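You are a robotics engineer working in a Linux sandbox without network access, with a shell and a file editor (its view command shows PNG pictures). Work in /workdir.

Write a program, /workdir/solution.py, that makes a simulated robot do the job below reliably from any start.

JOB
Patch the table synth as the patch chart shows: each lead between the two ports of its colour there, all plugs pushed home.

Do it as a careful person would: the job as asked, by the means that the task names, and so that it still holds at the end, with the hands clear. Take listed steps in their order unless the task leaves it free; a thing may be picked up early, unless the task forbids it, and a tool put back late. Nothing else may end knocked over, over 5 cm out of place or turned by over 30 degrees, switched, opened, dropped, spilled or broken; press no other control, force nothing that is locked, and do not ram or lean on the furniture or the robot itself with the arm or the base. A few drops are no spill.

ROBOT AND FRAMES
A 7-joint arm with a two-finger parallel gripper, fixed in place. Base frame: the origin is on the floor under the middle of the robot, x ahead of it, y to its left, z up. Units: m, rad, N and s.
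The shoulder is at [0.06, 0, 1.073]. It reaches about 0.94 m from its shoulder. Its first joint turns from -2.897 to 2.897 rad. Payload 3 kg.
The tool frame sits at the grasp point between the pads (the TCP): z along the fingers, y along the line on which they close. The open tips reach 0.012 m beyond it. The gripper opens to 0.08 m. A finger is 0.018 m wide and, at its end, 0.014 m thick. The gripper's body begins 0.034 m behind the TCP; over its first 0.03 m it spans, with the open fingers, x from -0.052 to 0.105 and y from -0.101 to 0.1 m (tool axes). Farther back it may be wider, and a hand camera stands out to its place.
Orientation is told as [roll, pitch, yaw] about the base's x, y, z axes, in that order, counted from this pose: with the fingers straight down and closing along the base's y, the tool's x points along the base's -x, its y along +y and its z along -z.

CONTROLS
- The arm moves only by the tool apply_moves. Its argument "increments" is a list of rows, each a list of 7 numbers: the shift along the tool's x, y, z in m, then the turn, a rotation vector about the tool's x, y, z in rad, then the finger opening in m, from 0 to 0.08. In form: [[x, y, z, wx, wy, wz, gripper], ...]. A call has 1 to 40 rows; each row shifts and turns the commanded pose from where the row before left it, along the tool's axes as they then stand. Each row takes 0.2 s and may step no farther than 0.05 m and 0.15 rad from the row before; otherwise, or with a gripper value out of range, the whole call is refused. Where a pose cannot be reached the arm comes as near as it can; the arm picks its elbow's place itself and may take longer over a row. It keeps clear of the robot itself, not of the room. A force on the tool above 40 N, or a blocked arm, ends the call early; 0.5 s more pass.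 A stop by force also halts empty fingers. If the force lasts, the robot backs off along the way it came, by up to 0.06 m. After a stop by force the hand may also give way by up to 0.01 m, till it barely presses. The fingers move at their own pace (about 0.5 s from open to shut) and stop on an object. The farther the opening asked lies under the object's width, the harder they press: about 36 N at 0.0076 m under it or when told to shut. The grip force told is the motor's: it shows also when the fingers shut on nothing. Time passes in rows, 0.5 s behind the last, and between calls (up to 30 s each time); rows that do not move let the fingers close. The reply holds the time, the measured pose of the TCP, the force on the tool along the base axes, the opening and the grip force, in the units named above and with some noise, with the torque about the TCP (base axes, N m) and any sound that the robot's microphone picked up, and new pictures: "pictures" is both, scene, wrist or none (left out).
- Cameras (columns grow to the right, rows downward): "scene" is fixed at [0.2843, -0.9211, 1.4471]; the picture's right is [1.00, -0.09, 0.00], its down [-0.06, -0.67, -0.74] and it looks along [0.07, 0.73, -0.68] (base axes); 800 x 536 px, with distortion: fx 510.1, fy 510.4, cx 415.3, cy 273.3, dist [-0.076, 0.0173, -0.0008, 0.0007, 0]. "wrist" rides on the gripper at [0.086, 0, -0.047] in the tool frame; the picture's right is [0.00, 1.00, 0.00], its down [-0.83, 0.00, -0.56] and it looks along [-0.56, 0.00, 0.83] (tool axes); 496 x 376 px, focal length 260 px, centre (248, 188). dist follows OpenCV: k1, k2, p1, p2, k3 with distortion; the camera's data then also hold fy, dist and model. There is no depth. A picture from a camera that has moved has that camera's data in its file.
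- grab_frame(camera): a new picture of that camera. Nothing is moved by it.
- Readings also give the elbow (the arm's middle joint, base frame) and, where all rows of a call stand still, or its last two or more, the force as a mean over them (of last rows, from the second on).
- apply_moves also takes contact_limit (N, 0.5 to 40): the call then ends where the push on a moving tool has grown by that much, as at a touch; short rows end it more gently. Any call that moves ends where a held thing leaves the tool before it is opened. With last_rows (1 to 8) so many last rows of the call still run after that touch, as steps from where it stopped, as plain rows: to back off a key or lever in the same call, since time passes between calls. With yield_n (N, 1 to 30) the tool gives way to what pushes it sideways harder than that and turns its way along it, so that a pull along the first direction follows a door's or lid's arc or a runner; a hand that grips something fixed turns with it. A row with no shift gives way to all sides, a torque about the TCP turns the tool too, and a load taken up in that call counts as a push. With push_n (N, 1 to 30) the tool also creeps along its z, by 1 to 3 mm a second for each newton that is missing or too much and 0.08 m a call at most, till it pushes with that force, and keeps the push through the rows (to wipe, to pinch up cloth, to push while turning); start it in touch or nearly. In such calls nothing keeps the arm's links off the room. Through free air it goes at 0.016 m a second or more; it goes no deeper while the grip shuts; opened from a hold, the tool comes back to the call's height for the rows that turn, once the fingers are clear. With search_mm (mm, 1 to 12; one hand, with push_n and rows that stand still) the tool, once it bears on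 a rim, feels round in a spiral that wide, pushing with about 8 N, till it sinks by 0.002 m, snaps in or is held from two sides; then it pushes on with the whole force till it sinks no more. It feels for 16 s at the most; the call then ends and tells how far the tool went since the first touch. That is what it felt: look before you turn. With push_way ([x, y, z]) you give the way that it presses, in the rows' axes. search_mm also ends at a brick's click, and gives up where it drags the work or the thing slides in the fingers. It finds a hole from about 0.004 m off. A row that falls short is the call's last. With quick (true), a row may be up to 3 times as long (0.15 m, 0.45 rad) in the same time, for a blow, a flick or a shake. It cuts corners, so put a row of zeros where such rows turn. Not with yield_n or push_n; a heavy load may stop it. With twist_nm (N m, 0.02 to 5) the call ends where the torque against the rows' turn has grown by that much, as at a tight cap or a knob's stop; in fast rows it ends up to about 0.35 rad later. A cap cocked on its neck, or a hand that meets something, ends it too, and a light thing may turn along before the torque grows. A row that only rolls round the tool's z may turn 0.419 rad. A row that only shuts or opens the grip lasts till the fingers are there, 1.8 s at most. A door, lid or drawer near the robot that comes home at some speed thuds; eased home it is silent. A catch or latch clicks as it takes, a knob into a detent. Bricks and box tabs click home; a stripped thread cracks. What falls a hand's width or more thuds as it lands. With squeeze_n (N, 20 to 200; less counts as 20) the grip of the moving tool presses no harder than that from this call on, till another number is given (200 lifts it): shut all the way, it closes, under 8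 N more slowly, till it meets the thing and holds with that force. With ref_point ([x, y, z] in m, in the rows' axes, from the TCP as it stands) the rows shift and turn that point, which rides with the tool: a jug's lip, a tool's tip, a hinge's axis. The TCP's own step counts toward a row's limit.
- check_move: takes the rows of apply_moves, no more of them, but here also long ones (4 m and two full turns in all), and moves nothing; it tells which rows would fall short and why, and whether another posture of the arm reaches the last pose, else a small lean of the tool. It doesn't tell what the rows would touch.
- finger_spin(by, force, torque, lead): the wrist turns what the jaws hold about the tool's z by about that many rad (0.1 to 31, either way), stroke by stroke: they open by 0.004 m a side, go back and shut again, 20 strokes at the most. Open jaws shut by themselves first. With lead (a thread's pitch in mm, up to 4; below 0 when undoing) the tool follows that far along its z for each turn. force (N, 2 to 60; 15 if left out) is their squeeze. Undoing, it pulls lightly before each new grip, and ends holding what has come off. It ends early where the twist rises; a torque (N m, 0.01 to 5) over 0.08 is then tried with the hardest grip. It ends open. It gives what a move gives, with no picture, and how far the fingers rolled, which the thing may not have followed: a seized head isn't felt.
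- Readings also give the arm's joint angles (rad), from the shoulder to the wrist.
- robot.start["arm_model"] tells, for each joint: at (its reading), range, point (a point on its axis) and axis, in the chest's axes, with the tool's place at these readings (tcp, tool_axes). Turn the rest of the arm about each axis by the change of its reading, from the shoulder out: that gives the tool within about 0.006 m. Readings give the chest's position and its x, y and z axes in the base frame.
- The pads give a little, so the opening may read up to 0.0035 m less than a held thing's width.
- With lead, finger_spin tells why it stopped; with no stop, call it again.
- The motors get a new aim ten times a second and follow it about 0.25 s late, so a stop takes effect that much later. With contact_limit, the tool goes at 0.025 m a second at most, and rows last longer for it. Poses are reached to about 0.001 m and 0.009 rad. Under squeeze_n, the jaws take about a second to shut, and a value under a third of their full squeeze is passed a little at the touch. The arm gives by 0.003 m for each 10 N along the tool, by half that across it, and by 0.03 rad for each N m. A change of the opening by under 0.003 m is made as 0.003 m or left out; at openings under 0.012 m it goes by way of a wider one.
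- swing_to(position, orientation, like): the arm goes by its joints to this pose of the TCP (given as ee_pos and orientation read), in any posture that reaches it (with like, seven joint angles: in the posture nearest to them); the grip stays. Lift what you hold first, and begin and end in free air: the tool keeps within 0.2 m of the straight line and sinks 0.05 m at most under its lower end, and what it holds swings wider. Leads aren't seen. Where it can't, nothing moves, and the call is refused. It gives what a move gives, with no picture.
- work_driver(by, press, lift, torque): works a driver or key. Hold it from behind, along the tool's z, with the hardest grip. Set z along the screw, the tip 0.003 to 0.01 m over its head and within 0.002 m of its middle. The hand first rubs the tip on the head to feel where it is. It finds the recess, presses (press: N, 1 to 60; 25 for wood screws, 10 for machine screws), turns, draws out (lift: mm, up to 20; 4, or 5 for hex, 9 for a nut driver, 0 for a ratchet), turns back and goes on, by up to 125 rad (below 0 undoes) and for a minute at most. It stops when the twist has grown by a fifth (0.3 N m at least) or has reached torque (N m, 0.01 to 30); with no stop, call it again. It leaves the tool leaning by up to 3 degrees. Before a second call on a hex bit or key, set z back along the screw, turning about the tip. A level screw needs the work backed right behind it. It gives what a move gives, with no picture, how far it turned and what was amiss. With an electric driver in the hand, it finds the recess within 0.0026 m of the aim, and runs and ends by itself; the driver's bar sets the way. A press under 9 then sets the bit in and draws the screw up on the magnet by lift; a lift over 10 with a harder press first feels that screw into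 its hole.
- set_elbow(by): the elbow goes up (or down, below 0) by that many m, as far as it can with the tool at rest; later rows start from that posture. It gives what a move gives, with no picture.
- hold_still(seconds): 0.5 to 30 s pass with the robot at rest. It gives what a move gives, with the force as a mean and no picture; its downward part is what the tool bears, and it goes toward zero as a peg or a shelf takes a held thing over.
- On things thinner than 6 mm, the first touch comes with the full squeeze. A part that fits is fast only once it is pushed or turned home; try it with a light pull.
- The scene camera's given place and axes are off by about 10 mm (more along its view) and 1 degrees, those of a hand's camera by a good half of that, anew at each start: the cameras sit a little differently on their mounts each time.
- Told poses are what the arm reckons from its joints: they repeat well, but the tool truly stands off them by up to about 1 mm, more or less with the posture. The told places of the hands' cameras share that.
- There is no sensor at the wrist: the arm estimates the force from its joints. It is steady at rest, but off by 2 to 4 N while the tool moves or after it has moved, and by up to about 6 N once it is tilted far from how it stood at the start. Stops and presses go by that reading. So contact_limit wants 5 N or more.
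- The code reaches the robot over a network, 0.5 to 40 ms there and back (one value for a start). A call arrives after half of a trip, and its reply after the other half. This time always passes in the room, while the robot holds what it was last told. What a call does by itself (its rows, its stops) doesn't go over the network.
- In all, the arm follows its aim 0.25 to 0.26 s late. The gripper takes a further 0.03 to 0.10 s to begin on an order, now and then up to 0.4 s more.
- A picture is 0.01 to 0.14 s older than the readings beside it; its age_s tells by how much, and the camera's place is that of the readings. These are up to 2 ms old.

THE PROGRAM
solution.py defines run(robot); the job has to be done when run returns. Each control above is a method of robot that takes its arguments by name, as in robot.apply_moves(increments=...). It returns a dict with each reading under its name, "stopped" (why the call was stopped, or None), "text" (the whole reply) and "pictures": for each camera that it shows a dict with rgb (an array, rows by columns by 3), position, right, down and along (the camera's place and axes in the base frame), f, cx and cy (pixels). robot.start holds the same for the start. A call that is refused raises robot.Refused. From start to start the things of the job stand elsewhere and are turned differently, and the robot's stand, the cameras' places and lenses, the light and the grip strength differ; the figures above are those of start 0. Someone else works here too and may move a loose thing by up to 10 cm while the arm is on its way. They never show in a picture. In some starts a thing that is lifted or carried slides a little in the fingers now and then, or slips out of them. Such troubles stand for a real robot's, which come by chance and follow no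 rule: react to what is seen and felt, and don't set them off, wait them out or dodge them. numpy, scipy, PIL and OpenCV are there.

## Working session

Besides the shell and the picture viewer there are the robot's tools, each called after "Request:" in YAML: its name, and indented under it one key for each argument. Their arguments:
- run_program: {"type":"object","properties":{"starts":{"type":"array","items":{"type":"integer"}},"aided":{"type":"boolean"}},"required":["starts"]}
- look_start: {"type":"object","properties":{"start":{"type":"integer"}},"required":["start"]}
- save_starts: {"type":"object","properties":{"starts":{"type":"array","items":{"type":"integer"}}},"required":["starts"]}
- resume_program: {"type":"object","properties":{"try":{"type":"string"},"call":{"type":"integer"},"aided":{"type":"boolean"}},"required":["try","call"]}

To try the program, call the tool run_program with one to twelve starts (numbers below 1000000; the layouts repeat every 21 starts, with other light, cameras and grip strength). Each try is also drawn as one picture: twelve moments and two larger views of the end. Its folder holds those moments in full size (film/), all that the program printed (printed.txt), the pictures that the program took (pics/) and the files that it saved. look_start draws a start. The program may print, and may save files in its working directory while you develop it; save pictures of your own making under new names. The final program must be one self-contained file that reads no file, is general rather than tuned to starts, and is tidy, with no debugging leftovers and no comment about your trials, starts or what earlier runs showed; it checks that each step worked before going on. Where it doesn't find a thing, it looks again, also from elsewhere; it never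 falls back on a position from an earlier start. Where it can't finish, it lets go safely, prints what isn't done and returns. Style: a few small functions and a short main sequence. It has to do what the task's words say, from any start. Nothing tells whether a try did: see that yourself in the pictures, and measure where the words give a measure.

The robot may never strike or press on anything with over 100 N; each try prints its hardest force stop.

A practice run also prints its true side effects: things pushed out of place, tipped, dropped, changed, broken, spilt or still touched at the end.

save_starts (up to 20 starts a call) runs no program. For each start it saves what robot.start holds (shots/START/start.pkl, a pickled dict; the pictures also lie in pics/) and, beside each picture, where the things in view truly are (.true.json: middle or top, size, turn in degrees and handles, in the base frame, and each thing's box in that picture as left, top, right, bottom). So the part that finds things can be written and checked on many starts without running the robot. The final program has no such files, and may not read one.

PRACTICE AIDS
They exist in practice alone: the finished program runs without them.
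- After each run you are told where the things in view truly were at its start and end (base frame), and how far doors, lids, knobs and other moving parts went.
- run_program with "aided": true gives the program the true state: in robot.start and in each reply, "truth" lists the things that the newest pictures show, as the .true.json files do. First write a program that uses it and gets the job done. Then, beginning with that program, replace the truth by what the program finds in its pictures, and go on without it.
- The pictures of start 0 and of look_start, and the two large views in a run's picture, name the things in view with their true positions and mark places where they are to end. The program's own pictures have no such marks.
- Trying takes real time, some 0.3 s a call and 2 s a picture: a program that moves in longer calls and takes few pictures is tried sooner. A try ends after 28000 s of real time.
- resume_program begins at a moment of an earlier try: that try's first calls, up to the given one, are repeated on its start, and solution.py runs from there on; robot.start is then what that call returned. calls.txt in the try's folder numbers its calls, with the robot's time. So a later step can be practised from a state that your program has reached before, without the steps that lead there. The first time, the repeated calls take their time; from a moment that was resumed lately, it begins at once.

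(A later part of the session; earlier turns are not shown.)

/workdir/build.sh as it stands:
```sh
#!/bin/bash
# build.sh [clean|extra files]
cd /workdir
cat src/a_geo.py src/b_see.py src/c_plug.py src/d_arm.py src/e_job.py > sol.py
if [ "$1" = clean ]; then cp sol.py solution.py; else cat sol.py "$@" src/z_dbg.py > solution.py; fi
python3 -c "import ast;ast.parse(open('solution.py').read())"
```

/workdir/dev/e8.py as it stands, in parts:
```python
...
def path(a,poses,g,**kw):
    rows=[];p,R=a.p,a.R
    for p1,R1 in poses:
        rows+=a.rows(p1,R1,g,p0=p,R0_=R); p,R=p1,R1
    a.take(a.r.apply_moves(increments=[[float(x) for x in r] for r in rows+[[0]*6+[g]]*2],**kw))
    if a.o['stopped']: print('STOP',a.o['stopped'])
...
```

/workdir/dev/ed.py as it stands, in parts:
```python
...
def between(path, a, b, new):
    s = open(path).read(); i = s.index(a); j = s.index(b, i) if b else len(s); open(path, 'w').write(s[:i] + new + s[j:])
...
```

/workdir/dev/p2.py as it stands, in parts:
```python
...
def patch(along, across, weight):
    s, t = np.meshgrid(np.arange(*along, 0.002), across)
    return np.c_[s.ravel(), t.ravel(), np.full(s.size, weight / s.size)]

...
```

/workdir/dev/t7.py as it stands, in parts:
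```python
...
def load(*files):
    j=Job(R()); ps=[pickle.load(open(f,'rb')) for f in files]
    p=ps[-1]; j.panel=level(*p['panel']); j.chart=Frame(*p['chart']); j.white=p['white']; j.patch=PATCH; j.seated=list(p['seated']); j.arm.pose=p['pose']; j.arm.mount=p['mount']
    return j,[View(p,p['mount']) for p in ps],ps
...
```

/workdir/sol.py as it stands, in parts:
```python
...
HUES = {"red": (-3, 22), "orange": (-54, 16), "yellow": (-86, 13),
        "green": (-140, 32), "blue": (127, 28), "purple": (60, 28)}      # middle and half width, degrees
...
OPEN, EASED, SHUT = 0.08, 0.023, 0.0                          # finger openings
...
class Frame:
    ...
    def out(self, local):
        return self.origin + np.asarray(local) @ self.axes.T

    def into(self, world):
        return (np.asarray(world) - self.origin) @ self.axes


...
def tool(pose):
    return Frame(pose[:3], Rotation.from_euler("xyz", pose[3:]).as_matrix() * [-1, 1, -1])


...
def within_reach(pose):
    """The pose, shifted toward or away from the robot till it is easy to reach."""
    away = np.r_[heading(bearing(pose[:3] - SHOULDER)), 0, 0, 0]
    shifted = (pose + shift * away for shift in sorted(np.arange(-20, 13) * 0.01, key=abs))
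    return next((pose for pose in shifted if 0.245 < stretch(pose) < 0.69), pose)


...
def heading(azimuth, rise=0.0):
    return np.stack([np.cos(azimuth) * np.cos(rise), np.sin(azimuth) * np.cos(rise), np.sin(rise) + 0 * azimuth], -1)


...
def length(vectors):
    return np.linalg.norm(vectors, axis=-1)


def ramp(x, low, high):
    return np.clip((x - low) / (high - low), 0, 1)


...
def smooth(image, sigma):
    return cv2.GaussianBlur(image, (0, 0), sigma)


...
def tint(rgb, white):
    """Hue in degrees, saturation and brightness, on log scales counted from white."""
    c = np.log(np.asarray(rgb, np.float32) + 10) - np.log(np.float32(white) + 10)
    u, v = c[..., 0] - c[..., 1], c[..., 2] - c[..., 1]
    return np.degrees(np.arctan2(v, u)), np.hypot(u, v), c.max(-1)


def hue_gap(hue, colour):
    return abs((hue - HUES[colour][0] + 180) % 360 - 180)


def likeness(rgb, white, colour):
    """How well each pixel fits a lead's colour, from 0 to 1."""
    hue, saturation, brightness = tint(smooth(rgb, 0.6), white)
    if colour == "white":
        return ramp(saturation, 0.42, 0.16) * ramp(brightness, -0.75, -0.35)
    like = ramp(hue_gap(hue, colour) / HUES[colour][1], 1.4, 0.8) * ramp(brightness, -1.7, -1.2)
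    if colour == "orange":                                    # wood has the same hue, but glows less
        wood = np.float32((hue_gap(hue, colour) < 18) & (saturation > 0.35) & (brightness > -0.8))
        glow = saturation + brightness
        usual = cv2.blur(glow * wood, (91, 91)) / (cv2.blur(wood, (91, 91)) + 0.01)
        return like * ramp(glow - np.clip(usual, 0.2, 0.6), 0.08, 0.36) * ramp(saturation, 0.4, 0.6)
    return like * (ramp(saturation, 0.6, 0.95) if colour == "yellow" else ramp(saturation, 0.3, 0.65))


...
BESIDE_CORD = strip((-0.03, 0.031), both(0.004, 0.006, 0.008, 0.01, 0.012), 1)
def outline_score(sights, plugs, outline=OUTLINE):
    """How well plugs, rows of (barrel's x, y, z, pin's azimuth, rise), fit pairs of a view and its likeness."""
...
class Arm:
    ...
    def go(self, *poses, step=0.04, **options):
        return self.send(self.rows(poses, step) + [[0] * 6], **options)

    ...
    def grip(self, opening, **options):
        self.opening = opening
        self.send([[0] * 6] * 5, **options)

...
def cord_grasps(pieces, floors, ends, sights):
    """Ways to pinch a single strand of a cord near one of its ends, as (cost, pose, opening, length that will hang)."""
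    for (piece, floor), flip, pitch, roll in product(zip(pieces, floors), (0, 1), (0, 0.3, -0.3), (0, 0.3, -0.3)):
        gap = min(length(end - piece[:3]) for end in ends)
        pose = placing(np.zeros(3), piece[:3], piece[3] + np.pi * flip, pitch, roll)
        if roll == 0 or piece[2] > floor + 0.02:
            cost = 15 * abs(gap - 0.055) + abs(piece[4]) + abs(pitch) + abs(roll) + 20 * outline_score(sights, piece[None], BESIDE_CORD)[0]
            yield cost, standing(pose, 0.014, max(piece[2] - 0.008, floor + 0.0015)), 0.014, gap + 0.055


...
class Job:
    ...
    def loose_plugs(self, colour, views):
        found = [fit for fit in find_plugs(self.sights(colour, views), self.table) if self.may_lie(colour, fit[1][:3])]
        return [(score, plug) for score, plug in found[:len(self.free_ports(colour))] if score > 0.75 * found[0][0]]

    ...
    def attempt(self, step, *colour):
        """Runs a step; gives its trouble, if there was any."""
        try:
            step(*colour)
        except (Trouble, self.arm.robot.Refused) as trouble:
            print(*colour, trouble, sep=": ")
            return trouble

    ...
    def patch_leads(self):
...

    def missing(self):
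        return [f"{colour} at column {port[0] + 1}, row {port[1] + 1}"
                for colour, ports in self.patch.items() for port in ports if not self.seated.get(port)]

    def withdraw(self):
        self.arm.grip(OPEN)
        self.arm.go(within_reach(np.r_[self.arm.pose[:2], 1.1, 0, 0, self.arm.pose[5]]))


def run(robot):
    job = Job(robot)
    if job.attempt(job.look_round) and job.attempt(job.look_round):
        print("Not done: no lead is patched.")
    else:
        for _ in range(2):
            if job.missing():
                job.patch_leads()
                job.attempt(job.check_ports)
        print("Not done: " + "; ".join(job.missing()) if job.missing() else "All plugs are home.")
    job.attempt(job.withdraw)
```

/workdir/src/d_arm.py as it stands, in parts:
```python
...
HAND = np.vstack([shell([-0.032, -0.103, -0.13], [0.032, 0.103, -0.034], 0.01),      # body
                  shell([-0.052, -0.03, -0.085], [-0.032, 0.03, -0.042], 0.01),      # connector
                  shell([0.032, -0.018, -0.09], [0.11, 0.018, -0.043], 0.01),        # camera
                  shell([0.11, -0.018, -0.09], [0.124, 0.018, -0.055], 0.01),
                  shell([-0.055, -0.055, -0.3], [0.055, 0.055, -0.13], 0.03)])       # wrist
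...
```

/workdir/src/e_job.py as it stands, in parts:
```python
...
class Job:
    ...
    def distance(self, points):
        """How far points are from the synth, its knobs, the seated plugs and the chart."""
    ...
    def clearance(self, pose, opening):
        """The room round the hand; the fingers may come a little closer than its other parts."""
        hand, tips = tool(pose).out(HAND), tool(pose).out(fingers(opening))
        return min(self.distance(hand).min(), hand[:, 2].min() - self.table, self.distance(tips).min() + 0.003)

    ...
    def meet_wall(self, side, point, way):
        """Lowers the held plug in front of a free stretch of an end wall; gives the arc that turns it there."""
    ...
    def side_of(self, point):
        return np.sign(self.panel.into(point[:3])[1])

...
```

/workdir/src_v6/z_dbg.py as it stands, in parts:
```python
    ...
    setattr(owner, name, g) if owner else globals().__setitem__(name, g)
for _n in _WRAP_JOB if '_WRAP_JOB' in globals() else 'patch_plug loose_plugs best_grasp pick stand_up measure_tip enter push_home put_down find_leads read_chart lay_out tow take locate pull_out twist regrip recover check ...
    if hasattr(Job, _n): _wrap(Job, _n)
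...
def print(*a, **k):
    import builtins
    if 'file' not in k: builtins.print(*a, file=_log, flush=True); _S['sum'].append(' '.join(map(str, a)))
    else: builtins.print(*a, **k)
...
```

View /workdir/v/a.png

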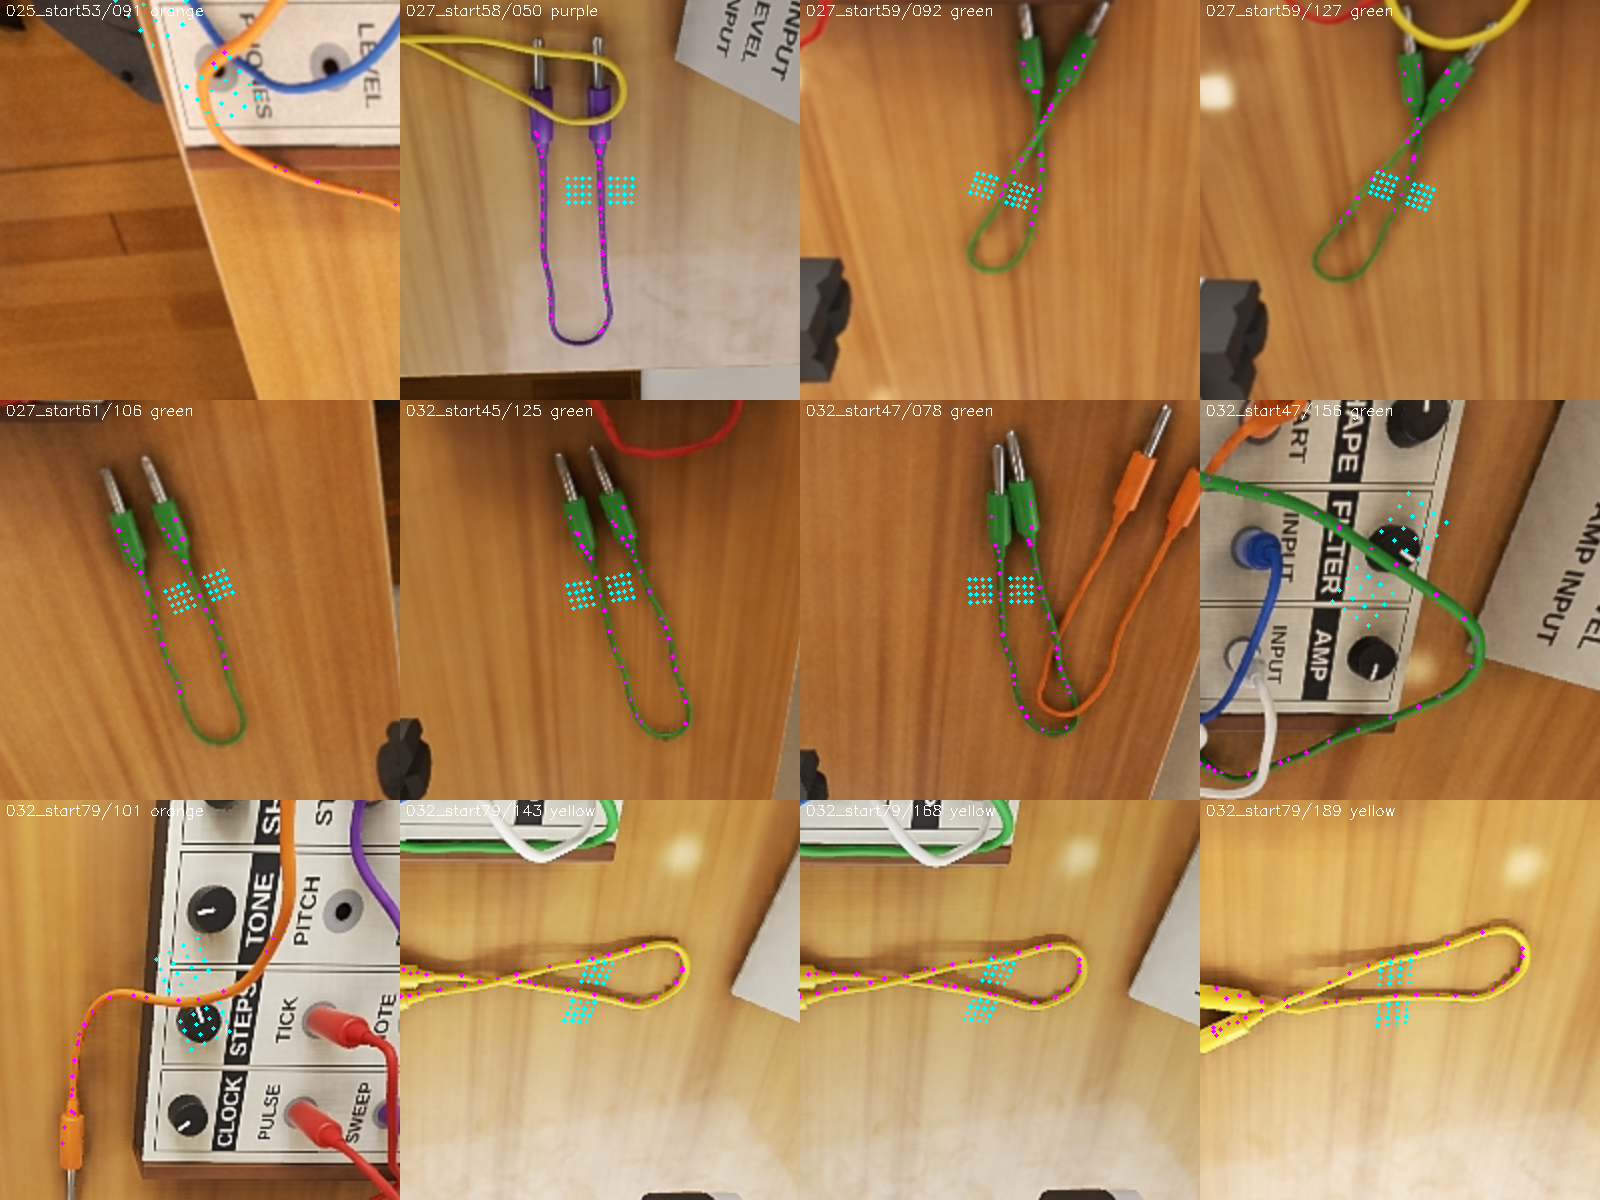

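```bash
cd /workdir && cat > /tmp/e5.py <<'E'
import sys; sys.path.insert(0,'dev'); from ed import *
sub(d,'''            cost = 15 * abs(gap - 0.055) + abs(piece[4]) + abs(pitch) + abs(roll) + 20 * outline_score(sights, piece[None], BESIDE_CORD)[0]
''','''            cost = 15 * abs(gap - 0.055) + abs(piece[4]) + abs(pitch) + abs(roll)
            cost += 20 * outline_score(sights, piece[None], BESIDE_CORD)[0] * (len(ends) > 1)
''')
between(e,"    def missing(self):",None,'''    def missing(self):
        if self.chart is None:
            return ["every lead"]
        return [f"{colour} at column {port[0] + 1}, row {port[1] + 1}"
                for colour, ports in self.patch.items() for port in ports if not self.seated.get(port)]

    def withdraw(self):
        self.arm.grip(OPEN)
        self.arm.go(within_reach(np.r_[self.arm.pose[:2], 1.1, 0, 0, self.arm.pose[5]]))


def run(robot):
    job = Job(robot)
    with suppress(Snared):
        lost = job.attempt(job.look_round) and job.attempt(job.look_round)
        for _ in range(2):
            if job.missing() and not lost:
                job.patch_leads()
                job.attempt(job.check_ports)
        job.attempt(job.withdraw)
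    print("Not done: " + "; ".join(job.missing()) if job.missing() else "All plugs are home.")
''')
E
python3 /tmp/e5.py; ./build.sh; cat > dev/t36.py <<'E'
import sys,re; sys.path.insert(0,'dev')
from t7 import *
import sol
old=sol.likeness
def new(rgb,white,colour):
    hue, saturation, brightness = tint(smooth(rgb, 0.6), white)
    like = ramp(hue_gap(hue, colour) / HUES[colour][1], 1.4, 0.8) * ramp(brightness, -1.7, -1.2)
    strong = like * ramp(saturation, 0.6, 0.95)
    return np.maximum(strong, like**2 * ramp(saturation, 0.15, 0.3) * ramp(brightness,-0.3,-0.1) * cv2.dilate(strong, np.ones((9, 9), np.uint8)))
for d in sorted(glob.glob('runs/032*')+glob.glob('runs/027*')+glob.glob('runs/025*')):
    pics=[]; col=None; out=[]
    for l in open(d+'/log.txt'):
        if l.startswith('  pic'): pics.append(l.split()[1])
        if l.startswith('> loose_plugs [yellow') and 'find_leads' not in pics[-1] and len(out)<(2 if '79' not in d else 6):
            j,V,ps=load(*[f'{d}/{p}.pkl' for p in pics[-2:]]); r=[]
            T=[np.array(t['centre']) for p in ps for t in p['truth'] if t['name']=='yellow plug']
            for f in (old,new):
                sol.likeness=f; F=j.loose_plugs('yellow',V)
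                r.append(' '.join('%.2f/%.1f'%(s,1000*min([length((p[:3]+0.016*heading(*p[3:])-t)) for t in T]+[.099])) for s,p in F))
            out.append(' -> '.join(r))
    print(d,' | '.join(out))
E
python3 dev/t36.py
```

```text
runs/025_start44 0.91/6.9 0.89/6.3 -> 0.96/6.7 0.95/7.3 | 0.89/3.9 0.88/3.5 -> 0.95/4.2 0.95/4.4
runs/025_start48 0.89/5.9 0.87/6.2 -> 0.92/6.1 0.90/6.6 | 0.94/3.4 0.93/4.1 -> 0.97/3.6 0.96/4.1
runs/025_start50 0.83/6.5 0.82/6.1 -> 0.85/7.0 0.84/6.3 | 0.90/2.9 0.87/3.7 -> 0.95/2.8 0.93/3.6
runs/025_start53 0.83/6.9 0.82/6.8 -> 0.86/7.0 0.86/6.8 | 0.83/3.8 0.79/3.7 -> 0.95/4.0 0.92/4.5
runs/027_start54 0.86/5.3 0.85/5.3 -> 0.88/5.8 0.85/5.9 | 0.93/3.3 0.92/3.2 -> 0.94/3.3 0.93/3.2
runs/027_start55 0.72/7.1 0.71/5.4 -> 0.77/7.5 0.76/7.6 | 0.87/4.1 0.85/4.9 -> 0.89/4.6 0.88/4.5
runs/027_start57 0.81/6.5 0.77/6.7 -> 0.87/7.3 0.86/7.5 | 0.85/4.5 0.82/4.0 -> 0.95/4.5 0.94/4.1
runs/027_start58 0.79/5.8 0.75/5.0 -> 0.92/6.8 0.90/6.8 | 0.79/6.2 -> 0.85/6.8
runs/027_start59 0.81/6.6 0.80/5.9 -> 0.88/6.6 0.86/7.2 | 0.89/4.2 0.87/4.5 -> 0.94/4.5 0.93/4.7
runs/027_start60 0.77/5.4 0.76/4.6 -> 0.85/6.0 0.83/5.6 | 0.90/4.0 0.87/3.1 -> 0.94/3.5 0.93/2.8
runs/027_start61 0.79/6.3 0.77/6.6 -> 0.85/7.2 0.84/7.3 | 0.89/4.1 0.86/4.1 -> 0.95/4.5 0.94/4.4
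runs/027_start62 0.86/5.3 0.83/5.9 -> 0.97/5.8 0.96/6.5 | 0.78/3.6 0.78/2.9 -> 0.94/3.9 0.93/3.1
runs/032_start45 0.84/4.8 0.83/5.4 -> 0.90/6.4 0.90/6.6 | 0.95/3.7 0.94/3.8 -> 0.98/3.8 0.97/3.9
runs/032_start46 0.82/5.0 0.81/5.5 -> 0.84/6.2 0.83/6.3 | 0.91/3.6 0.88/3.2 -> 0.94/3.4 0.93/3.5
runs/032_start47 0.91/6.9 0.84/6.9 -> 0.95/7.4 0.90/7.6 | 0.92/4.4 0.91/4.9 -> 0.95/5.2 0.95/5.1
runs/032_start49 0.83/6.0 0.82/6.3 -> 0.86/6.4 0.86/6.0 | 0.90/4.0 0.87/3.4 -> 0.97/3.5 0.95/3.5
runs/032_start52 0.85/6.9 0.83/6.6 -> 0.89/7.4 0.88/7.1 | 0.91/4.6 0.90/4.3 -> 0.95/4.7 0.94/4.7
runs/032_start56 0.83/4.8 0.79/4.5 -> 0.87/5.6 0.87/6.2 | 0.91/4.0 0.90/3.5 -> 0.95/4.1 0.94/3.6
runs/032_start63 0.87/6.0 0.87/6.6 -> 0.90/6.8 0.90/6.3 | 0.91/4.4 0.91/3.6 -> 0.96/4.4 0.95/3.8
runs/032_start79 0.71/5.6 0.63/5.1 -> 0.86/6.6 0.84/6.2 | 0.63/4.6 0.59/4.2 -> 0.82/5.2 0.78/5.1 | 0.74/6.1 0.66/5.2 -> 0.90/6.9 0.87/6.6 | 0.65/4.4 0.57/8.1 -> 0.82/4.9 0.80/4.2 | 0.69/6.5 0.53/5.1 -> 0.85/7.7 0.83/7.6 | 0.67/4.3 0.64/4.5 -> 0.86/5.6 0.83/5.0
```

```bash
cd /workdir && cat > /tmp/e6.py <<'E'
import sys; sys.path.insert(0,'dev'); from ed import *
sub(b,'''    return like * (ramp(saturation, 0.6, 0.95) if colour == "yellow" else ramp(saturation, 0.3, 0.65))
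''','''    if colour == "yellow":                                    # pale yellow is a highlight only beside full yellow
        full, pale = like * ramp(saturation, 0.6, 0.95), like ** 2 * ramp(saturation, 0.15, 0.3) * ramp(brightness, -0.3, -0.1)
        return np.maximum(full, pale * cv2.dilate(full, np.ones((9, 9), np.uint8)))
    return like * ramp(saturation, 0.3, 0.65)
''')
sub('src/z_dbg.py','check_ports find_synth','check_ports find_synth track_synth come_free')
E
python3 /tmp/e6.py; ./build.sh; cat dev/brief.py | head -50; cat > dev/t37.py <<'E'
import sys,re; sys.path.insert(0,'dev')
from t7 import *
for d in sorted(glob.glob('runs/032*')+glob.glob('runs/027*')):
    pics=[]; out=[]
    for l in open(d+'/log.txt'):
        if l.startswith('  pic'): pics.append(l.split()[1])
        if l.startswith('> stand_up'):
            j,V,ps=load(f'{d}/{pics[-1]}.pkl')
            point,way=[np.array(m.split(),float) for m in re.findall(r'\[([-\d. e]+)\]',l)[:2]]
            j.arm.holds_plug=lambda:True; j.travel=lambda *a:None; j.arm.feel=lambda *a:True
            s=j.side_of(j.arm.pose); P=j.meet_wall(s,point,way)
            out.append('%+d:%d/%d/%d'%(s,1000*j.panel.into(P[-1][:3])[0],1000*min(j.clearance(p,0.014) for p in P[:6:2]),1000*min(j.distance(tool(p).out(HAND)).min() for p in P)))
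    print(d[5:],*out)
E
python3 dev/t37.py
```

```text
import sys,re
for d in sys.argv[1:]:
    print('==',d); out=''; seen=False
    for l in open(d+'/log.txt'):
        l=l.rstrip()
        if l.startswith('> patch_plug'):
            print(out); m=re.match(r'> patch_plug \[(\w+).*call (\d+) t (\S+)',l); out=f'{m[1]} c{m[2]} t{float(m[3]):.0f}:'; seen=False
        elif l.startswith('EXTRA'): out+=' X'+l[6:]
        elif l.startswith('> take'):
            v=[float(x) for x in re.findall(r'-?\d+\.\d*',l)]
            if abs(v[3])>.01 or abs(v[4]-.35)>.01: out+=f' g(r{v[3]:.1f} p{v[4]:.2f})'
        elif l.startswith('< pick') and '-0.9' in l[30:45]: out+=' flip'
        elif 'truth in hand' in l and 'MT' in out: tilt=l.split()[-1]
        elif l.startswith('> enter'): out+=f' tilt{tilt} pitch{float(re.findall(r"-?\d+\.\d*",l)[4]):.2f}'
        elif l.startswith('> measure_tip'): out+=' MT'+l[15:21].replace(' ',''); tilt='?'
        elif l.startswith('> tow'): out+=' TOW'
        elif l.startswith('> pull_out'): out+=' OUT'
        elif ' pop ' in l: out+=' POP'
        elif l.startswith('> find_synth') and out: out+=' REFIND'
        elif l.startswith('> put_down'): out+=' PUT'
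        elif l.startswith('> find_leads') and out: out+=' SEARCH'
        elif l.startswith('  pic') and 'pick' in l and ' pic' not in out: out+=' pic'+l[6:9]
        elif 'push_n' in l: out+=('P' if "'push_n': 29" in l else 'p' if 'yield' in l else 'r')+('!' if 'snap' in l else '')+(' STOP' if 'passed its limit' in l else '')
        elif l.startswith('> push_home'): out+=' '
        elif l.startswith('! ') and not l.startswith('! patch_plug'): out+=' !'+l[2:60] if l.split(': ')[-1] not in out else ''
        elif l.startswith('  short'): out+='~'
        elif l.startswith('  reach'): out+=' SWING' if 'swing_to' in l else ' REACH'
        elif 'thud' in l: out+=' THUD'
        elif 'passed its limit' in l or 'blocked' in l or 'left the' in l: out+=' STOP'
        elif "'contact_limit': 10" in l and 'stopped' in l: out+=' tug'
        elif l.startswith('Not') or l.startswith('All'): out+='\n'+l
    print(out)
027_start54 -1:112/26/38 -1:113/26/38 -1:57/26/26 -1:57/26/26 +1:57/23/20 -1:99/22/21 +1:-55/26/24 +1:-55/26/24 +1:-54/26/24 +1:36/14/12 +1:-41/13/12 -1:85/9/9 -1:99/22/21 +1:-55/17/15
027_start55 -1:-20/26/38 -1:0/25/24 -1:0/18/18 -1:92/16/16 +1:78/26/24 -1:92/16/15 +1:56/26/24 -1:92/16/15 +1:113/26/27 +1:77/24/20 +1:112/26/24 +1:98/22/22 -1:-55/13/11 +1:112/23/20
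027_start57 +1:35/26/38 +1:35/31/31 +1:113/26/24 +1:105/26/24 +1:-6/24/23 +1:105/26/24 -1:0/23/22 +1:105/23/20 -1:112/26/33 +1:112/26/24 -1:105/26/27 -1:92/9/9 +1:106/26/24 -1:112/26/24
027_start58 +1:98/26/38 +1:98/21/20 -1:98/26/38 -1:42/26/34 -1:106/21/21 -1:106/21/21 +1:113/22/22 -1:106/21/21 +1:106/22/21 -1:106/21/21 +1:105/22/21 +1:113/22/22 +1:105/21/19 -1:106/21/21 +1:105/22/21 +1:106/20/20
027_start59 -1:113/26/38 -1:99/26/38 -1:-48/23/23 -1:49/23/23 +1:71/24/24 -1:98/24/24 +1:49/23/23 +1:43/13/12 +1:-47/21/21 +1:50/14/13 -1:-55/13/12 +1:-27/14/14 +1:84/11/11 -1:98/24/24
027_start60 -1:56/26/38 -1:49/25/25 -1:-55/24/23 -1:49/25/25 +1:112/26/27 -1:-5/13/10 +1:112/26/27 +1:113/26/27 +1:106/26/24 -1:-40/13/11 +1:105/26/24 +1:105/26/24 -1:-55/13/10 +1:113/21/20
027_start61 +1:-33/26/38 +1:-20/31/31 +1:-6/22/22 +1:-19/24/21 +1:-48/27/27 +1:-19/24/21 -1:0/24/22 +1:-20/24/21 -1:0/24/22 -1:1/18/18 -1:112/25/24 -1:105/26/24 +1:-47/13/10 -1:106/26/24
027_start62 -1:112/26/38 -1:113/22/22 -1:112/22/22 -1:106/23/23 +1:56/23/22 -1:112/22/22 +1:56/23/22 +1:-55/19/19 +1:-55/20/20 -1:112/22/22 +1:-55/20/20 +1:-48/13/10 -1:105/22/22 +1:-47/13/10
032_start45 +1:91/26/38 +1:105/21/20 -1:98/24/24 +1:112/26/26 +1:99/25/25 -1:64/26/38 -1:49/25/25 -1:-40/13/13 +1:113/26/26 +1:113/26/26 -1:99/24/23 +1:98/25/25 -1:98/23/23 +1:98/25/25 -1:98/23/23
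032_start46 -1:63/26/38 -1:14/26/31 -1:112/24/24 -1:105/23/21 +1:98/23/22 -1:106/23/21 +1:63/22/22 +1:99/22/17 +1:-54/22/20 +1:-55/22/20 -1:105/22/21 +1:98/18/17
032_start47 -1:91/26/27 -1:50/23/17 -1:-48/24/20 -1:49/23/17 +1:112/24/24 -1:-41/13/8 +1:84/22/22 +1:112/23/21 +1:-55/22/20 -1:105/21/21 +1:-48/14/8 -1:-55/13/10 +1:99/19/19 -1:105/17/17 -1:99/12/12
032_start49 +1:-6/26/38 +1:-5/31/31 +1:113/22/22 +1:112/22/22 +1:-54/23/23 +1:113/22/22 -1:-27/26/34 +1:-6/21/20 -1:113/26/32 +1:113/20/20 -1:-54/20/20 -1:91/9/9 +1:-47/13/9 -1:106/22/22
032_start52 +1:57/26/38 +1:105/21/20 -1:-55/26/48 -1:0/22/17 -1:98/17/17 -1:-54/13/10 +1:-55/22/21 -1:-6/13/10 +1:-54/22/21 +1:106/21/21 +1:112/23/23 +1:112/21/19 -1:-55/13/10 +1:113/20/20
032_start56 -1:-33/26/38 -1:1/24/24 -1:105/22/21 -1:98/25/25 +1:49/24/24 -1:98/25/25 +1:50/24/24 +1:64/26/23 +1:-48/22/22 +1:98/20/20 +1:98/21/21 +1:8/14/13 -1:-55/13/13 +1:99/21/21
032_start63 -1:-40/26/38 -1:0/24/24 -1:98/24/24 -1:98/24/24 +1:106/26/26 -1:98/24/24 +1:84/26/25 +1:99/24/24 +1:98/24/24 +1:91/17/17 +1:99/24/24 -1:98/24/24 -1:-55/13/13 +1:15/14/13
032_start79 +1:98/26/38 +1:105/21/20 -1:98/26/38 -1:42/26/34 -1:112/17/17 -1:106/21/21 +1:112/22/22 -1:106/21/21 +1:106/22/21 -1:105/21/21 +1:113/9/9 +1:105/22/21 -1:106/21/21 -1:112/22/22 +1:105/21/20
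```

```bash
cd /workdir && sed -i "s/elif \"'contact_limit': 10\" in l and 'stopped' in l/elif \"'contact_limit': 1\" in l and 'stopped' in l/" dev/brief.py && sed -i "s/        elif l.startswith('Not')/        elif \"'contact_limit': 8\" in l and 'stopped' in l: out+=' bump'\n        elif l.startswith('Not')/" dev/brief.py && ./build.sh && python3 -m pyflakes sol.py; rm -rf src_v7; cp -r src src_v7; df -h . | tail -1
```

```text
/dev/vda        252G  4.7G   77G   6% /
python3.13: No module named pyflakes
```

Request:
run_program:
  starts: [46,47,79,64,51,65,69,71,74,80]
  aided: true

```text
start 46: the program ran to its end; ended at 1584 s after 635 calls; force stops 0; side effects: none; picture: runs/035_start46/film.png
truly, at the start (base frame, m): red lead middle [0.242, 0.526, 0.733]; red plug middle [0.311, 0.424, 0.737], turned 58.0 degrees; red plug middle [0.337, 0.449, 0.737], turned 57.0 degrees; yellow lead middle [0.669, -0.143, 0.733]; yellow plug middle [0.579, -0.059, 0.737], turned -149.0 degrees; yellow plug middle [0.607, -0.037, 0.737], turned 88.0 degrees; orange lead middle [0.104, 0.371, 0.733]; orange plug middle [0.202, 0.298, 0.737], turned -125.0 degrees; orange plug middle [0.219, 0.329, 0.737], turned -131.0 degrees; purple lead middle [0.832, 0.016, 0.733]; purple plug middle [0.733, 0.09, 0.737], turned -143.0 degrees; purple plug middle [0.759, 0.115, 0.737], turned 94.0 degrees; blue lead middle [0.357, 0.637, 0.733]; blue plug middle [0.371, 0.515, 0.737], turned 31.0 degrees; blue plug middle [0.405, 0.524, 0.737], turned -178.0 degrees; green lead middle [0.201, 0.472, 0.733]
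truly, at the end (base frame, m): red lead middle [0.45, 0.39, 0.812]; red plug middle [0.442, 0.357, 0.781], turned -100.0 degrees; red plug middle [0.468, 0.317, 0.781], turned -44.0 degrees; yellow lead middle [0.428, 0.335, 0.812]; yellow plug middle [0.495, 0.278, 0.782], turned 175.0 degrees; yellow plug middle [0.429, 0.29, 0.782], turned 109.0 degrees; orange lead middle [0.485, 0.286, 0.81]; orange plug middle [0.389, 0.263, 0.781], turned -86.0 degrees; orange plug middle [0.522, 0.238, 0.781], turned 154.0 degrees; purple lead middle [0.454, 0.221, 0.813]; purple plug middle [0.51, 0.171, 0.781], turned -53.0 degrees; purple plug middle [0.402, 0.33, 0.781], turned -102.0 degrees; blue lead middle [0.496, 0.173, 0.806]; blue plug middle [0.456, 0.25, 0.781], turned 98.0 degrees; blue plug middle [0.549, 0.198, 0.781], turned 126.0 degrees; green lead middle [0.553, 0.137, 0.805]

start 47: the program ran to its end; ended at 2273 s after 920 calls; force stops 3, the hardest at 51 N; side effects: none; picture: runs/035_start47/film.png
truly, at the start (base frame, m): red lead middle [0.052, 0.727, 0.734]; red plug middle [0.111, 0.62, 0.737], turned 162.0 degrees; red plug middle [0.135, 0.639, 0.737], turned -86.0 degrees; yellow lead middle [0.483, 0.042, 0.733]; yellow plug middle [0.386, 0.118, 0.737], turned -145.0 degrees; yellow plug middle [0.413, 0.143, 0.737], turned 92.0 degrees; orange lead middle [-0.035, 0.592, 0.734]; orange plug middle [0.019, 0.481, 0.737], turned 35.0 degrees; orange plug middle [0.048, 0.502, 0.737], turned 36.0 degrees; purple lead middle [0.62, 0.193, 0.734]; purple plug middle [0.54, 0.29, 0.737], turned -145.0 degrees; purple plug middle [0.57, 0.302, 0.737], turned -147.0 degrees; blue lead middle [0.087, 0.734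, 0.734]; blue plug middle [0.191, 0.667, 0.737], turned -117.0 degrees; blue plug middle [0.204, 0.7, 0.737], turned -114.0 degrees; green lead middle [-0.025, 0.634, 0.734]
truly, at the end (base frame, m): red lead middle [0.229, 0.523, 0.809]; red plug middle [0.286, 0.466, 0.781], turned -134.0 degrees; red plug middle [0.248, 0.495, 0.781], turned 134.0 degrees; yellow lead middle [0.266, 0.477, 0.801]; yellow plug middle [0.323, 0.436, 0.781], turned -155.0 degrees; yellow plug middle [0.256, 0.428, 0.781], turned 102.0 degrees; orange lead middle [0.322, 0.37, 0.818]; orange plug middle [0.361, 0.406, 0.781], turned -39.0 degrees; orange plug middle [0.226, 0.39, 0.781], turned -24.0 degrees; purple lead middle [0.312, 0.372, 0.81]; purple plug middle [0.218, 0.457, 0.781], turned -23.0 degrees; purple plug middle [0.369, 0.339, 0.781], turned -31.0 degrees; blue lead middle [0.374, 0.34, 0.811]; blue plug middle [0.399, 0.377, 0.781], turned 138.0 degrees; blue plug middle [0.294, 0.398, 0.781], turned 165.0 degrees; green lead middle [0.366, 0.301, 0.801]

start 79: the program ran to its end; ended at 1999 s after 814 calls; force stops 2, the hardest at 50 N; side effects: none; picture: runs/035_start79/film.png
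truly, at the start (base frame, m): red lead middle [0.248, 0.501, 0.733]; red plug middle [0.319, 0.402, 0.737], turned 60.0 degrees; red plug middle [0.345, 0.427, 0.737], turned 58.0 degrees; yellow lead middle [0.695, -0.065, 0.734]; yellow plug middle [0.579, -0.035, 0.737], turned -113.0 degrees; yellow plug middle [0.586, -0.002, 0.737], turned -116.0 degrees; orange lead middle [0.118, 0.438, 0.733]; orange plug middle [0.179, 0.332, 0.737], turned -152.0 degrees; orange plug middle [0.207, 0.354, 0.737], turned -177.0 degrees; purple lead middle [0.816, -0.011, 0.733]; purple plug middle [0.718, 0.064, 0.737], turned -144.0 degrees; purple plug middle [0.744, 0.089, 0.737], turned 93.0 degrees; blue lead middle [0.33, 0.566, 0.733]; blue plug middle [0.41, 0.473, 0.737], turned 66.0 degrees; blue plug middle [0.434, 0.5, 0.737], turned -144.0 degrees; green lead middle [0.199, 0.453, 0.733]
truly, at the end (base frame, m): red lead middle [0.328, 0.261, 0.809]; red plug middle [0.405, 0.238, 0.781], turned -48.0 degrees; red plug middle [0.372, 0.273, 0.782], turned 2.0 degrees; yellow lead middle [0.429, 0.244, 0.822]; yellow plug middle [0.438, 0.203, 0.781], turned -77.0 degrees; yellow plug middle [0.37, 0.205, 0.781], turned 106.0 degrees; orange lead middle [0.414, 0.123, 0.806]; orange plug middle [0.335, 0.172, 0.781], turned 102.0 degrees; orange plug middle [0.471, 0.168, 0.781], turned 141.0 degrees; purple lead middle [0.436, 0.185, 0.808]; purple plug middle [0.469, 0.1, 0.781], turned 5.0 degrees; purple plug middle [0.337, 0.239, 0.781], turned -102.0 degrees; blue lead middle [0.473, 0.196, 0.809]; blue plug middle [0.403, 0.17, 0.781], turned 16.0 degrees; blue plug middle [0.504, 0.133, 0.781], turned 149.0 degrees; green lead middle [0.527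, 0.1, 0.833]

start 64: the program ran to its end; ended at 1593 s after 633 calls; force stops 2, the hardest at 40 N; side effects: none; picture: runs/035_start64/film.png
truly, at the start (base frame, m): red lead middle [0.524, 0.446, 0.733]; red plug middle [0.513, 0.324, 0.737], turned 20.0 degrees; red plug middle [0.548, 0.326, 0.737], turned 18.0 degrees; yellow lead middle [0.381, -0.28, 0.733]; yellow plug middle [0.376, -0.157, 0.737], turned 166.0 degrees; yellow plug middle [0.412, -0.161, 0.737], turned 43.0 degrees; orange lead middle [0.351, 0.458, 0.733]; orange plug middle [0.354, 0.335, 0.737], turned 179.0 degrees; orange plug middle [0.389, 0.341, 0.737], turned 155.0 degrees; purple lead middle [0.605, -0.281, 0.733]; purple plug middle [0.549, -0.172, 0.737], turned -169.0 degrees; purple plug middle [0.583, -0.16, 0.737], turned 68.0 degrees; blue lead middle [0.59, 0.458, 0.733]; blue plug middle [0.606, 0.336, 0.737], turned 32.0 degrees; blue plug middle [0.641, 0.346, 0.737], turned -177.0 degrees; green lead middle [0.466, 0.442, 0.733]
truly, at the end (base frame, m): red lead middle [0.57, 0.211, 0.812]; red plug middle [0.546, 0.191, 0.781], turned -145.0 degrees; red plug middle [0.538, 0.144, 0.781], turned -92.0 degrees; yellow lead middle [0.538, 0.183, 0.838]; yellow plug middle [0.53, 0.097, 0.781], turned 123.0 degrees; yellow plug middle [0.49, 0.152, 0.781], turned 63.0 degrees; orange lead middle [0.535, 0.132, 0.828]; orange plug middle [0.521, 0.049, 0.781], turned 141.0 degrees; orange plug middle [0.443, 0.16, 0.781], turned -132.0 degrees; purple lead middle [0.524, 0.095, 0.81]; purple plug middle [0.499, 0.199, 0.782], turned -32.0 degrees; purple plug middle [0.466, 0.01, 0.781], turned -84.0 degrees; blue lead middle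 [0.545, 0.038, 0.812]; blue plug middle [0.482, 0.105, 0.781], turned 52.0 degrees; blue plug middle [0.513, 0.002, 0.781], turned 95.0 degrees; green lead middle [0.46, -0.035, 0.807]

start 51: the program ran to its end; ended at 1612 s after 641 calls; force stops 1, the hardest at 40 N; side effects: none; picture: runs/035_start51/film.png
truly, at the start (base frame, m): red lead middle [0.589, 0.48, 0.733]; red plug middle [0.569, 0.359, 0.737], turned 15.0 degrees; red plug middle [0.605, 0.358, 0.737], turned 13.0 degrees; yellow lead middle [0.385, -0.255, 0.733]; yellow plug middle [0.409, -0.134, 0.737], turned -1.0 degrees; yellow plug middle [0.443, -0.147, 0.737], turned -8.0 degrees; orange lead middle [0.423, 0.48, 0.733]; orange plug middle [0.418, 0.358, 0.737], turned 176.0 degrees; orange plug middle [0.454, 0.361, 0.737], turned 152.0 degrees; purple lead middle [0.635, -0.223, 0.733]; purple plug middle [0.616, -0.101, 0.737], turned 173.0 degrees; purple plug middle [0.652, -0.101, 0.737], turned 50.0 degrees; blue lead middle [0.666, 0.503, 0.733]; blue plug middle [0.659, 0.38, 0.737], turned 22.0 degrees; blue plug middle [0.695, 0.383, 0.737], turned 172.0 degrees; green lead middle [0.53, 0.526, 0.733]
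truly, at the end (base frame, m): red lead middle [0.597, 0.272, 0.801]; red plug middle [0.597, 0.241, 0.781], turned -138.0 degrees; red plug middle [0.593, 0.193, 0.781], turned -89.0 degrees; yellow lead middle [0.568, 0.231, 0.801]; yellow plug middle [0.589, 0.145, 0.781], turned 128.0 degrees; yellow plug middle [0.545, 0.197, 0.781], turned 79.0 degrees; orange lead middle [0.523, 0.112, 0.814]; orange plug middle [0.498, 0.201, 0.781], turned 117.0 degrees; orange plug middle [0.585, 0.097, 0.781], turned 115.0 degrees; purple lead middle [0.572, 0.146, 0.808]; purple plug middle [0.549, 0.245, 0.782], turned -30.0 degrees; purple plug middle [0.534, 0.053, 0.782], turned -62.0 degrees; blue lead middle [0.571, 0.047, 0.831]; blue plug middle [0.582, 0.049, 0.781], turned 115.0 degrees; blue plug middle [0.541, 0.149, 0.781], turned 156.0 degrees; green lead middle [0.529, 0.009, 0.806]

start 65: the program ran to its end; ended at 1599 s after 636 calls; force stops 1, the hardest at 40 N; side effects: none; picture: runs/035_start65/film.png
truly, at the start (base frame, m): red lead middle [0.514, 0.464, 0.733]; red plug middle [0.512, 0.341, 0.737], turned 24.0 degrees; red plug middle [0.547, 0.346, 0.737], turned 22.0 degrees; yellow lead middle [0.356, -0.33, 0.733]; yellow plug middle [0.36, -0.207, 0.737], turned 162.0 degrees; yellow plug middle [0.395, -0.214, 0.737], turned 38.0 degrees; orange lead middle [0.372, 0.421, 0.733]; orange plug middle [0.365, 0.299, 0.737], turned 175.0 degrees; orange plug middle [0.401, 0.302, 0.737], turned 151.0 degrees; purple lead middle [0.539, -0.27, 0.733]; purple plug middle [0.589, -0.158, 0.737], turned 140.0 degrees; purple plug middle [0.619, -0.177, 0.737], turned 17.0 degrees; blue lead middle [0.619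, 0.475, 0.733]; blue plug middle [0.593, 0.355, 0.737], turned 13.0 degrees; blue plug middle [0.629, 0.353, 0.737], turned 163.0 degrees; green lead middle [0.462, 0.435, 0.733]
truly, at the end (base frame, m): red lead middle [0.555, 0.206, 0.806]; red plug middle [0.523, 0.188, 0.781], turned -141.0 degrees; red plug middle [0.518, 0.14, 0.781], turned -102.0 degrees; yellow lead middle [0.523, 0.176, 0.821]; yellow plug middle [0.513, 0.093, 0.781], turned 128.0 degrees; yellow plug middle [0.47, 0.145, 0.781], turned 56.0 degrees; orange lead middle [0.444, 0.045, 0.834]; orange plug middle [0.508, 0.045, 0.781], turned 114.0 degrees; orange plug middle [0.422, 0.15, 0.781], turned 127.0 degrees; purple lead middle [0.494, 0.069, 0.81]; purple plug middle [0.475, 0.193, 0.781], turned 97.0 degrees; purple plug middle [0.455, 0.002, 0.781], turned -68.0 degrees; blue lead middle [0.522, 0.012, 0.829]; blue plug middle [0.465, 0.098, 0.781], turned 68.0 degrees; blue plug middle [0.503, -0.003, 0.781], turned 111.0 degrees; green lead middle [0.483, -0.043, 0.823]

start 69: the program ran to its end; ended at 2556 s after 1015 calls; force stops 1, the hardest at 40 N; side effects: none; picture: runs/035_start69/film.png
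truly, at the start (base frame, m): red lead middle [0.457, 0.108, 0.735]; red plug middle [0.468, -0.012, 0.737], turned -174.0 degrees; red plug middle [0.499, -0.009, 0.737], turned -167.0 degrees; yellow lead middle [0.318, -0.588, 0.733]; yellow plug middle [0.318, -0.465, 0.737], turned 164.0 degrees; yellow plug middle [0.354, -0.47, 0.737], turned 41.0 degrees; orange lead middle [0.365, 0.181, 0.734]; orange plug middle [0.309, 0.069, 0.737], turned 157.0 degrees; orange plug middle [0.344, 0.065, 0.737], turned 160.0 degrees; purple lead middle [0.456, -0.585, 0.734]; purple plug middle [0.501, -0.471, 0.737], turned 150.0 degrees; purple plug middle [0.533, -0.488, 0.737], turned 151.0 degrees; blue lead middle [0.544, 0.152, 0.733]; blue plug middle [0.558, 0.03, 0.737], turned 32.0 degrees; blue plug middle [0.593, 0.04, 0.737], turned -178.0 degrees; green lead middle [0.403, 0.135, 0.735]
truly, at the end (base frame, m): red lead middle [0.444, -0.129, 0.805]; red plug middle [0.484, -0.169, 0.782], turned -20.0 degrees; red plug middle [0.486, -0.121, 0.781], turned -102.0 degrees; yellow lead middle [0.454, -0.261, 0.819]; yellow plug middle [0.436, -0.166, 0.781], turned -103.0 degrees; yellow plug middle [0.481, -0.217, 0.781], turned -82.0 degrees; orange lead middle [0.409, -0.264, 0.829]; orange plug middle [0.478, -0.265, 0.781], turned -128.0 degrees; orange plug middle [0.388, -0.164, 0.781], turned -119.0 degrees; purple lead middle [0.466, -0.219, 0.807]; purple plug middle [0.438, -0.118, 0.781], turned 61.0 degrees; purple plug middle [0.428, -0.31, 0.781], turned -73.0 degrees; blue lead middle [0.436, -0.31, 0.818]; blue plug middle [0.433, -0.214, 0.781], turned 77.0 degrees; blue plug middle [0.476, -0.313, 0.781], turned 81.0 degrees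; green lead middle [0.466, -0.35, 0.818]

start 71: the program ran to its end; ended at 1629 s after 642 calls; force stops 0; side effects: none; picture: runs/035_start71/film.png
truly, at the start (base frame, m): red lead middle [0.544, 0.408, 0.733]; red plug middle [0.52, 0.287, 0.737], turned 13.0 degrees; red plug middle [0.556, 0.285, 0.737], turned 11.0 degrees; yellow lead middle [0.351, -0.331, 0.733]; yellow plug middle [0.374, -0.21, 0.737], turned 153.0 degrees; yellow plug middle [0.408, -0.222, 0.737], turned 30.0 degrees; orange lead middle [0.397, 0.4, 0.733]; orange plug middle [0.368, 0.281, 0.737], turned 164.0 degrees; orange plug middle [0.404, 0.278, 0.737], turned 140.0 degrees; purple lead middle [0.641, -0.298, 0.733]; purple plug middle [0.602, -0.182, 0.737], turned -178.0 degrees; purple plug middle [0.637, -0.175, 0.737], turned 59.0 degrees; blue lead middle [0.603, 0.433, 0.733]; blue plug middle [0.597, 0.31, 0.737], turned 22.0 degrees; blue plug middle [0.633, 0.314, 0.737], turned 172.0 degrees; green lead middle [0.471, 0.416, 0.733]
truly, at the end (base frame, m): red lead middle [0.556, 0.182, 0.806]; red plug middle [0.518, 0.167, 0.781], turned -136.0 degrees; red plug middle [0.518, 0.119, 0.781], turned -99.0 degrees; yellow lead middle [0.518, 0.156, 0.823]; yellow plug middle [0.517, 0.071, 0.781], turned 132.0 degrees; yellow plug middle [0.47, 0.12, 0.781], turned 90.0 degrees; orange lead middle [0.442, 0.036, 0.807]; orange plug middle [0.422, 0.12, 0.781], turned 108.0 degrees; orange plug middle [0.516, 0.023, 0.781], turned 108.0 degrees; purple lead middle [0.504, 0.056, 0.826]; purple plug middle [0.467, -0.024, 0.781], turned -89.0 degrees; purple plug middle [0.47, 0.168, 0.781], turned -104.0 degrees; blue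 lead middle [0.478, -0.028, 0.812]; blue plug middle [0.515, -0.025, 0.781], turned 102.0 degrees; blue plug middle [0.469, 0.072, 0.781], turned 148.0 degrees; green lead middle [0.468, -0.075, 0.81]

start 74: the program ran to its end; ended at 1734 s after 687 calls; force stops 1, the hardest at 40 N; side effects: none; picture: runs/035_start74/film.png
truly, at the start (base frame, m): red lead middle [0.241, 0.514, 0.733]; red plug middle [0.31, 0.412, 0.737], turned 59.0 degrees; red plug middle [0.337, 0.437, 0.737], turned 57.0 degrees; yellow lead middle [0.623, -0.106, 0.733]; yellow plug middle [0.549, -0.008, 0.737], turned -160.0 degrees; yellow plug middle [0.581, 0.009, 0.737], turned 78.0 degrees; orange lead middle [0.133, 0.388, 0.733]; orange plug middle [0.214, 0.295, 0.737], turned -141.0 degrees; orange plug middle [0.237, 0.323, 0.737], turned -165.0 degrees; purple lead middle [0.803, 0.06, 0.733]; purple plug middle [0.701, 0.129, 0.737], turned -140.0 degrees; purple plug middle [0.725, 0.156, 0.737], turned 97.0 degrees; blue lead middle [0.327, 0.602, 0.733]; blue plug middle [0.37, 0.487, 0.737], turned 45.0 degrees; blue plug middle [0.401, 0.505, 0.737], turned -164.0 degrees; green lead middle [0.176, 0.489, 0.733]
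truly, at the end (base frame, m): red lead middle [0.328, 0.294, 0.794]; red plug middle [0.399, 0.269, 0.782], turned -74.0 degrees; red plug middle [0.368, 0.305, 0.781], turned 24.0 degrees; yellow lead middle [0.373, 0.295, 0.817]; yellow plug middle [0.431, 0.233, 0.781], turned 177.0 degrees; yellow plug middle [0.363, 0.238, 0.781], turned 110.0 degrees; orange lead middle [0.415, 0.242, 0.806]; orange plug middle [0.462, 0.196, 0.782], turned -57.0 degrees; orange plug middle [0.327, 0.206, 0.781], turned -84.0 degrees; purple lead middle [0.432, 0.213, 0.806]; purple plug middle [0.457, 0.129, 0.781], turned -25.0 degrees; purple plug middle [0.332, 0.274, 0.781], turned -79.0 degrees; blue lead middle [0.467, 0.226, 0.806]; blue plug middle [0.394, 0.201, 0.781], turned 14.0 degrees; blue plug middle [0.493, 0.16, 0.781], turned 140.0 degrees; green lead middle [0.451, 0.073, 0.832]

start 80: the program ran to its end; ended at 1730 s after 693 calls; force stops 2, the hardest at 41 N; side effects: none; picture: runs/035_start80/film.png
truly, at the start (base frame, m): red lead middle [0.467, 0.251, 0.733]; red plug middle [0.457, 0.129, 0.737], turned 20.0 degrees; red plug middle [0.493, 0.131, 0.737], turned 18.0 degrees; yellow lead middle [0.321, -0.483, 0.733]; yellow plug middle [0.303, -0.361, 0.737], turned 172.0 degrees; yellow plug middle [0.339, -0.361, 0.737], turned 49.0 degrees; orange lead middle [0.341, 0.256, 0.734]; orange plug middle [0.299, 0.139, 0.737], turned 118.0 degrees; orange plug middle [0.334, 0.135, 0.737], turned -175.0 degrees; purple lead middle [0.521, -0.5, 0.733]; purple plug middle [0.509, -0.377, 0.737], turned 169.0 degrees; purple plug middle [0.545, -0.379, 0.737], turned 46.0 degrees; blue lead middle [0.537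, 0.275, 0.733]; blue plug middle [0.546, 0.152, 0.737], turned 29.0 degrees; blue plug middle [0.581, 0.16, 0.737], turned 179.0 degrees; green lead middle [0.376, 0.226, 0.734]
truly, at the end (base frame, m): red lead middle [0.451, -0.016, 0.811]; red plug middle [0.495, -0.081, 0.781], turned -85.0 degrees; red plug middle [0.498, -0.033, 0.782], turned -58.0 degrees; yellow lead middle [0.477, -0.034, 0.83]; yellow plug middle [0.492, -0.129, 0.781], turned 132.0 degrees; yellow plug middle [0.447, -0.078, 0.781], turned 81.0 degrees; orange lead middle [0.43, -0.175, 0.815]; orange plug middle [0.399, -0.075, 0.781], turned 115.0 degrees; orange plug middle [0.489, -0.177, 0.781], turned 48.0 degrees; purple lead middle [0.489, -0.138, 0.808]; purple plug middle [0.45, -0.03, 0.782], turned -78.0 degrees; purple plug middle [0.438, -0.222, 0.781], turned -53.0 degrees; blue lead middle [0.476, -0.227, 0.824]; blue plug middle [0.444, -0.126, 0.781], turned 60.0 degrees; blue plug middle [0.486, -0.225, 0.781], turned 70.0 degrees; green lead middle [0.424, -0.265, 0.816]
```

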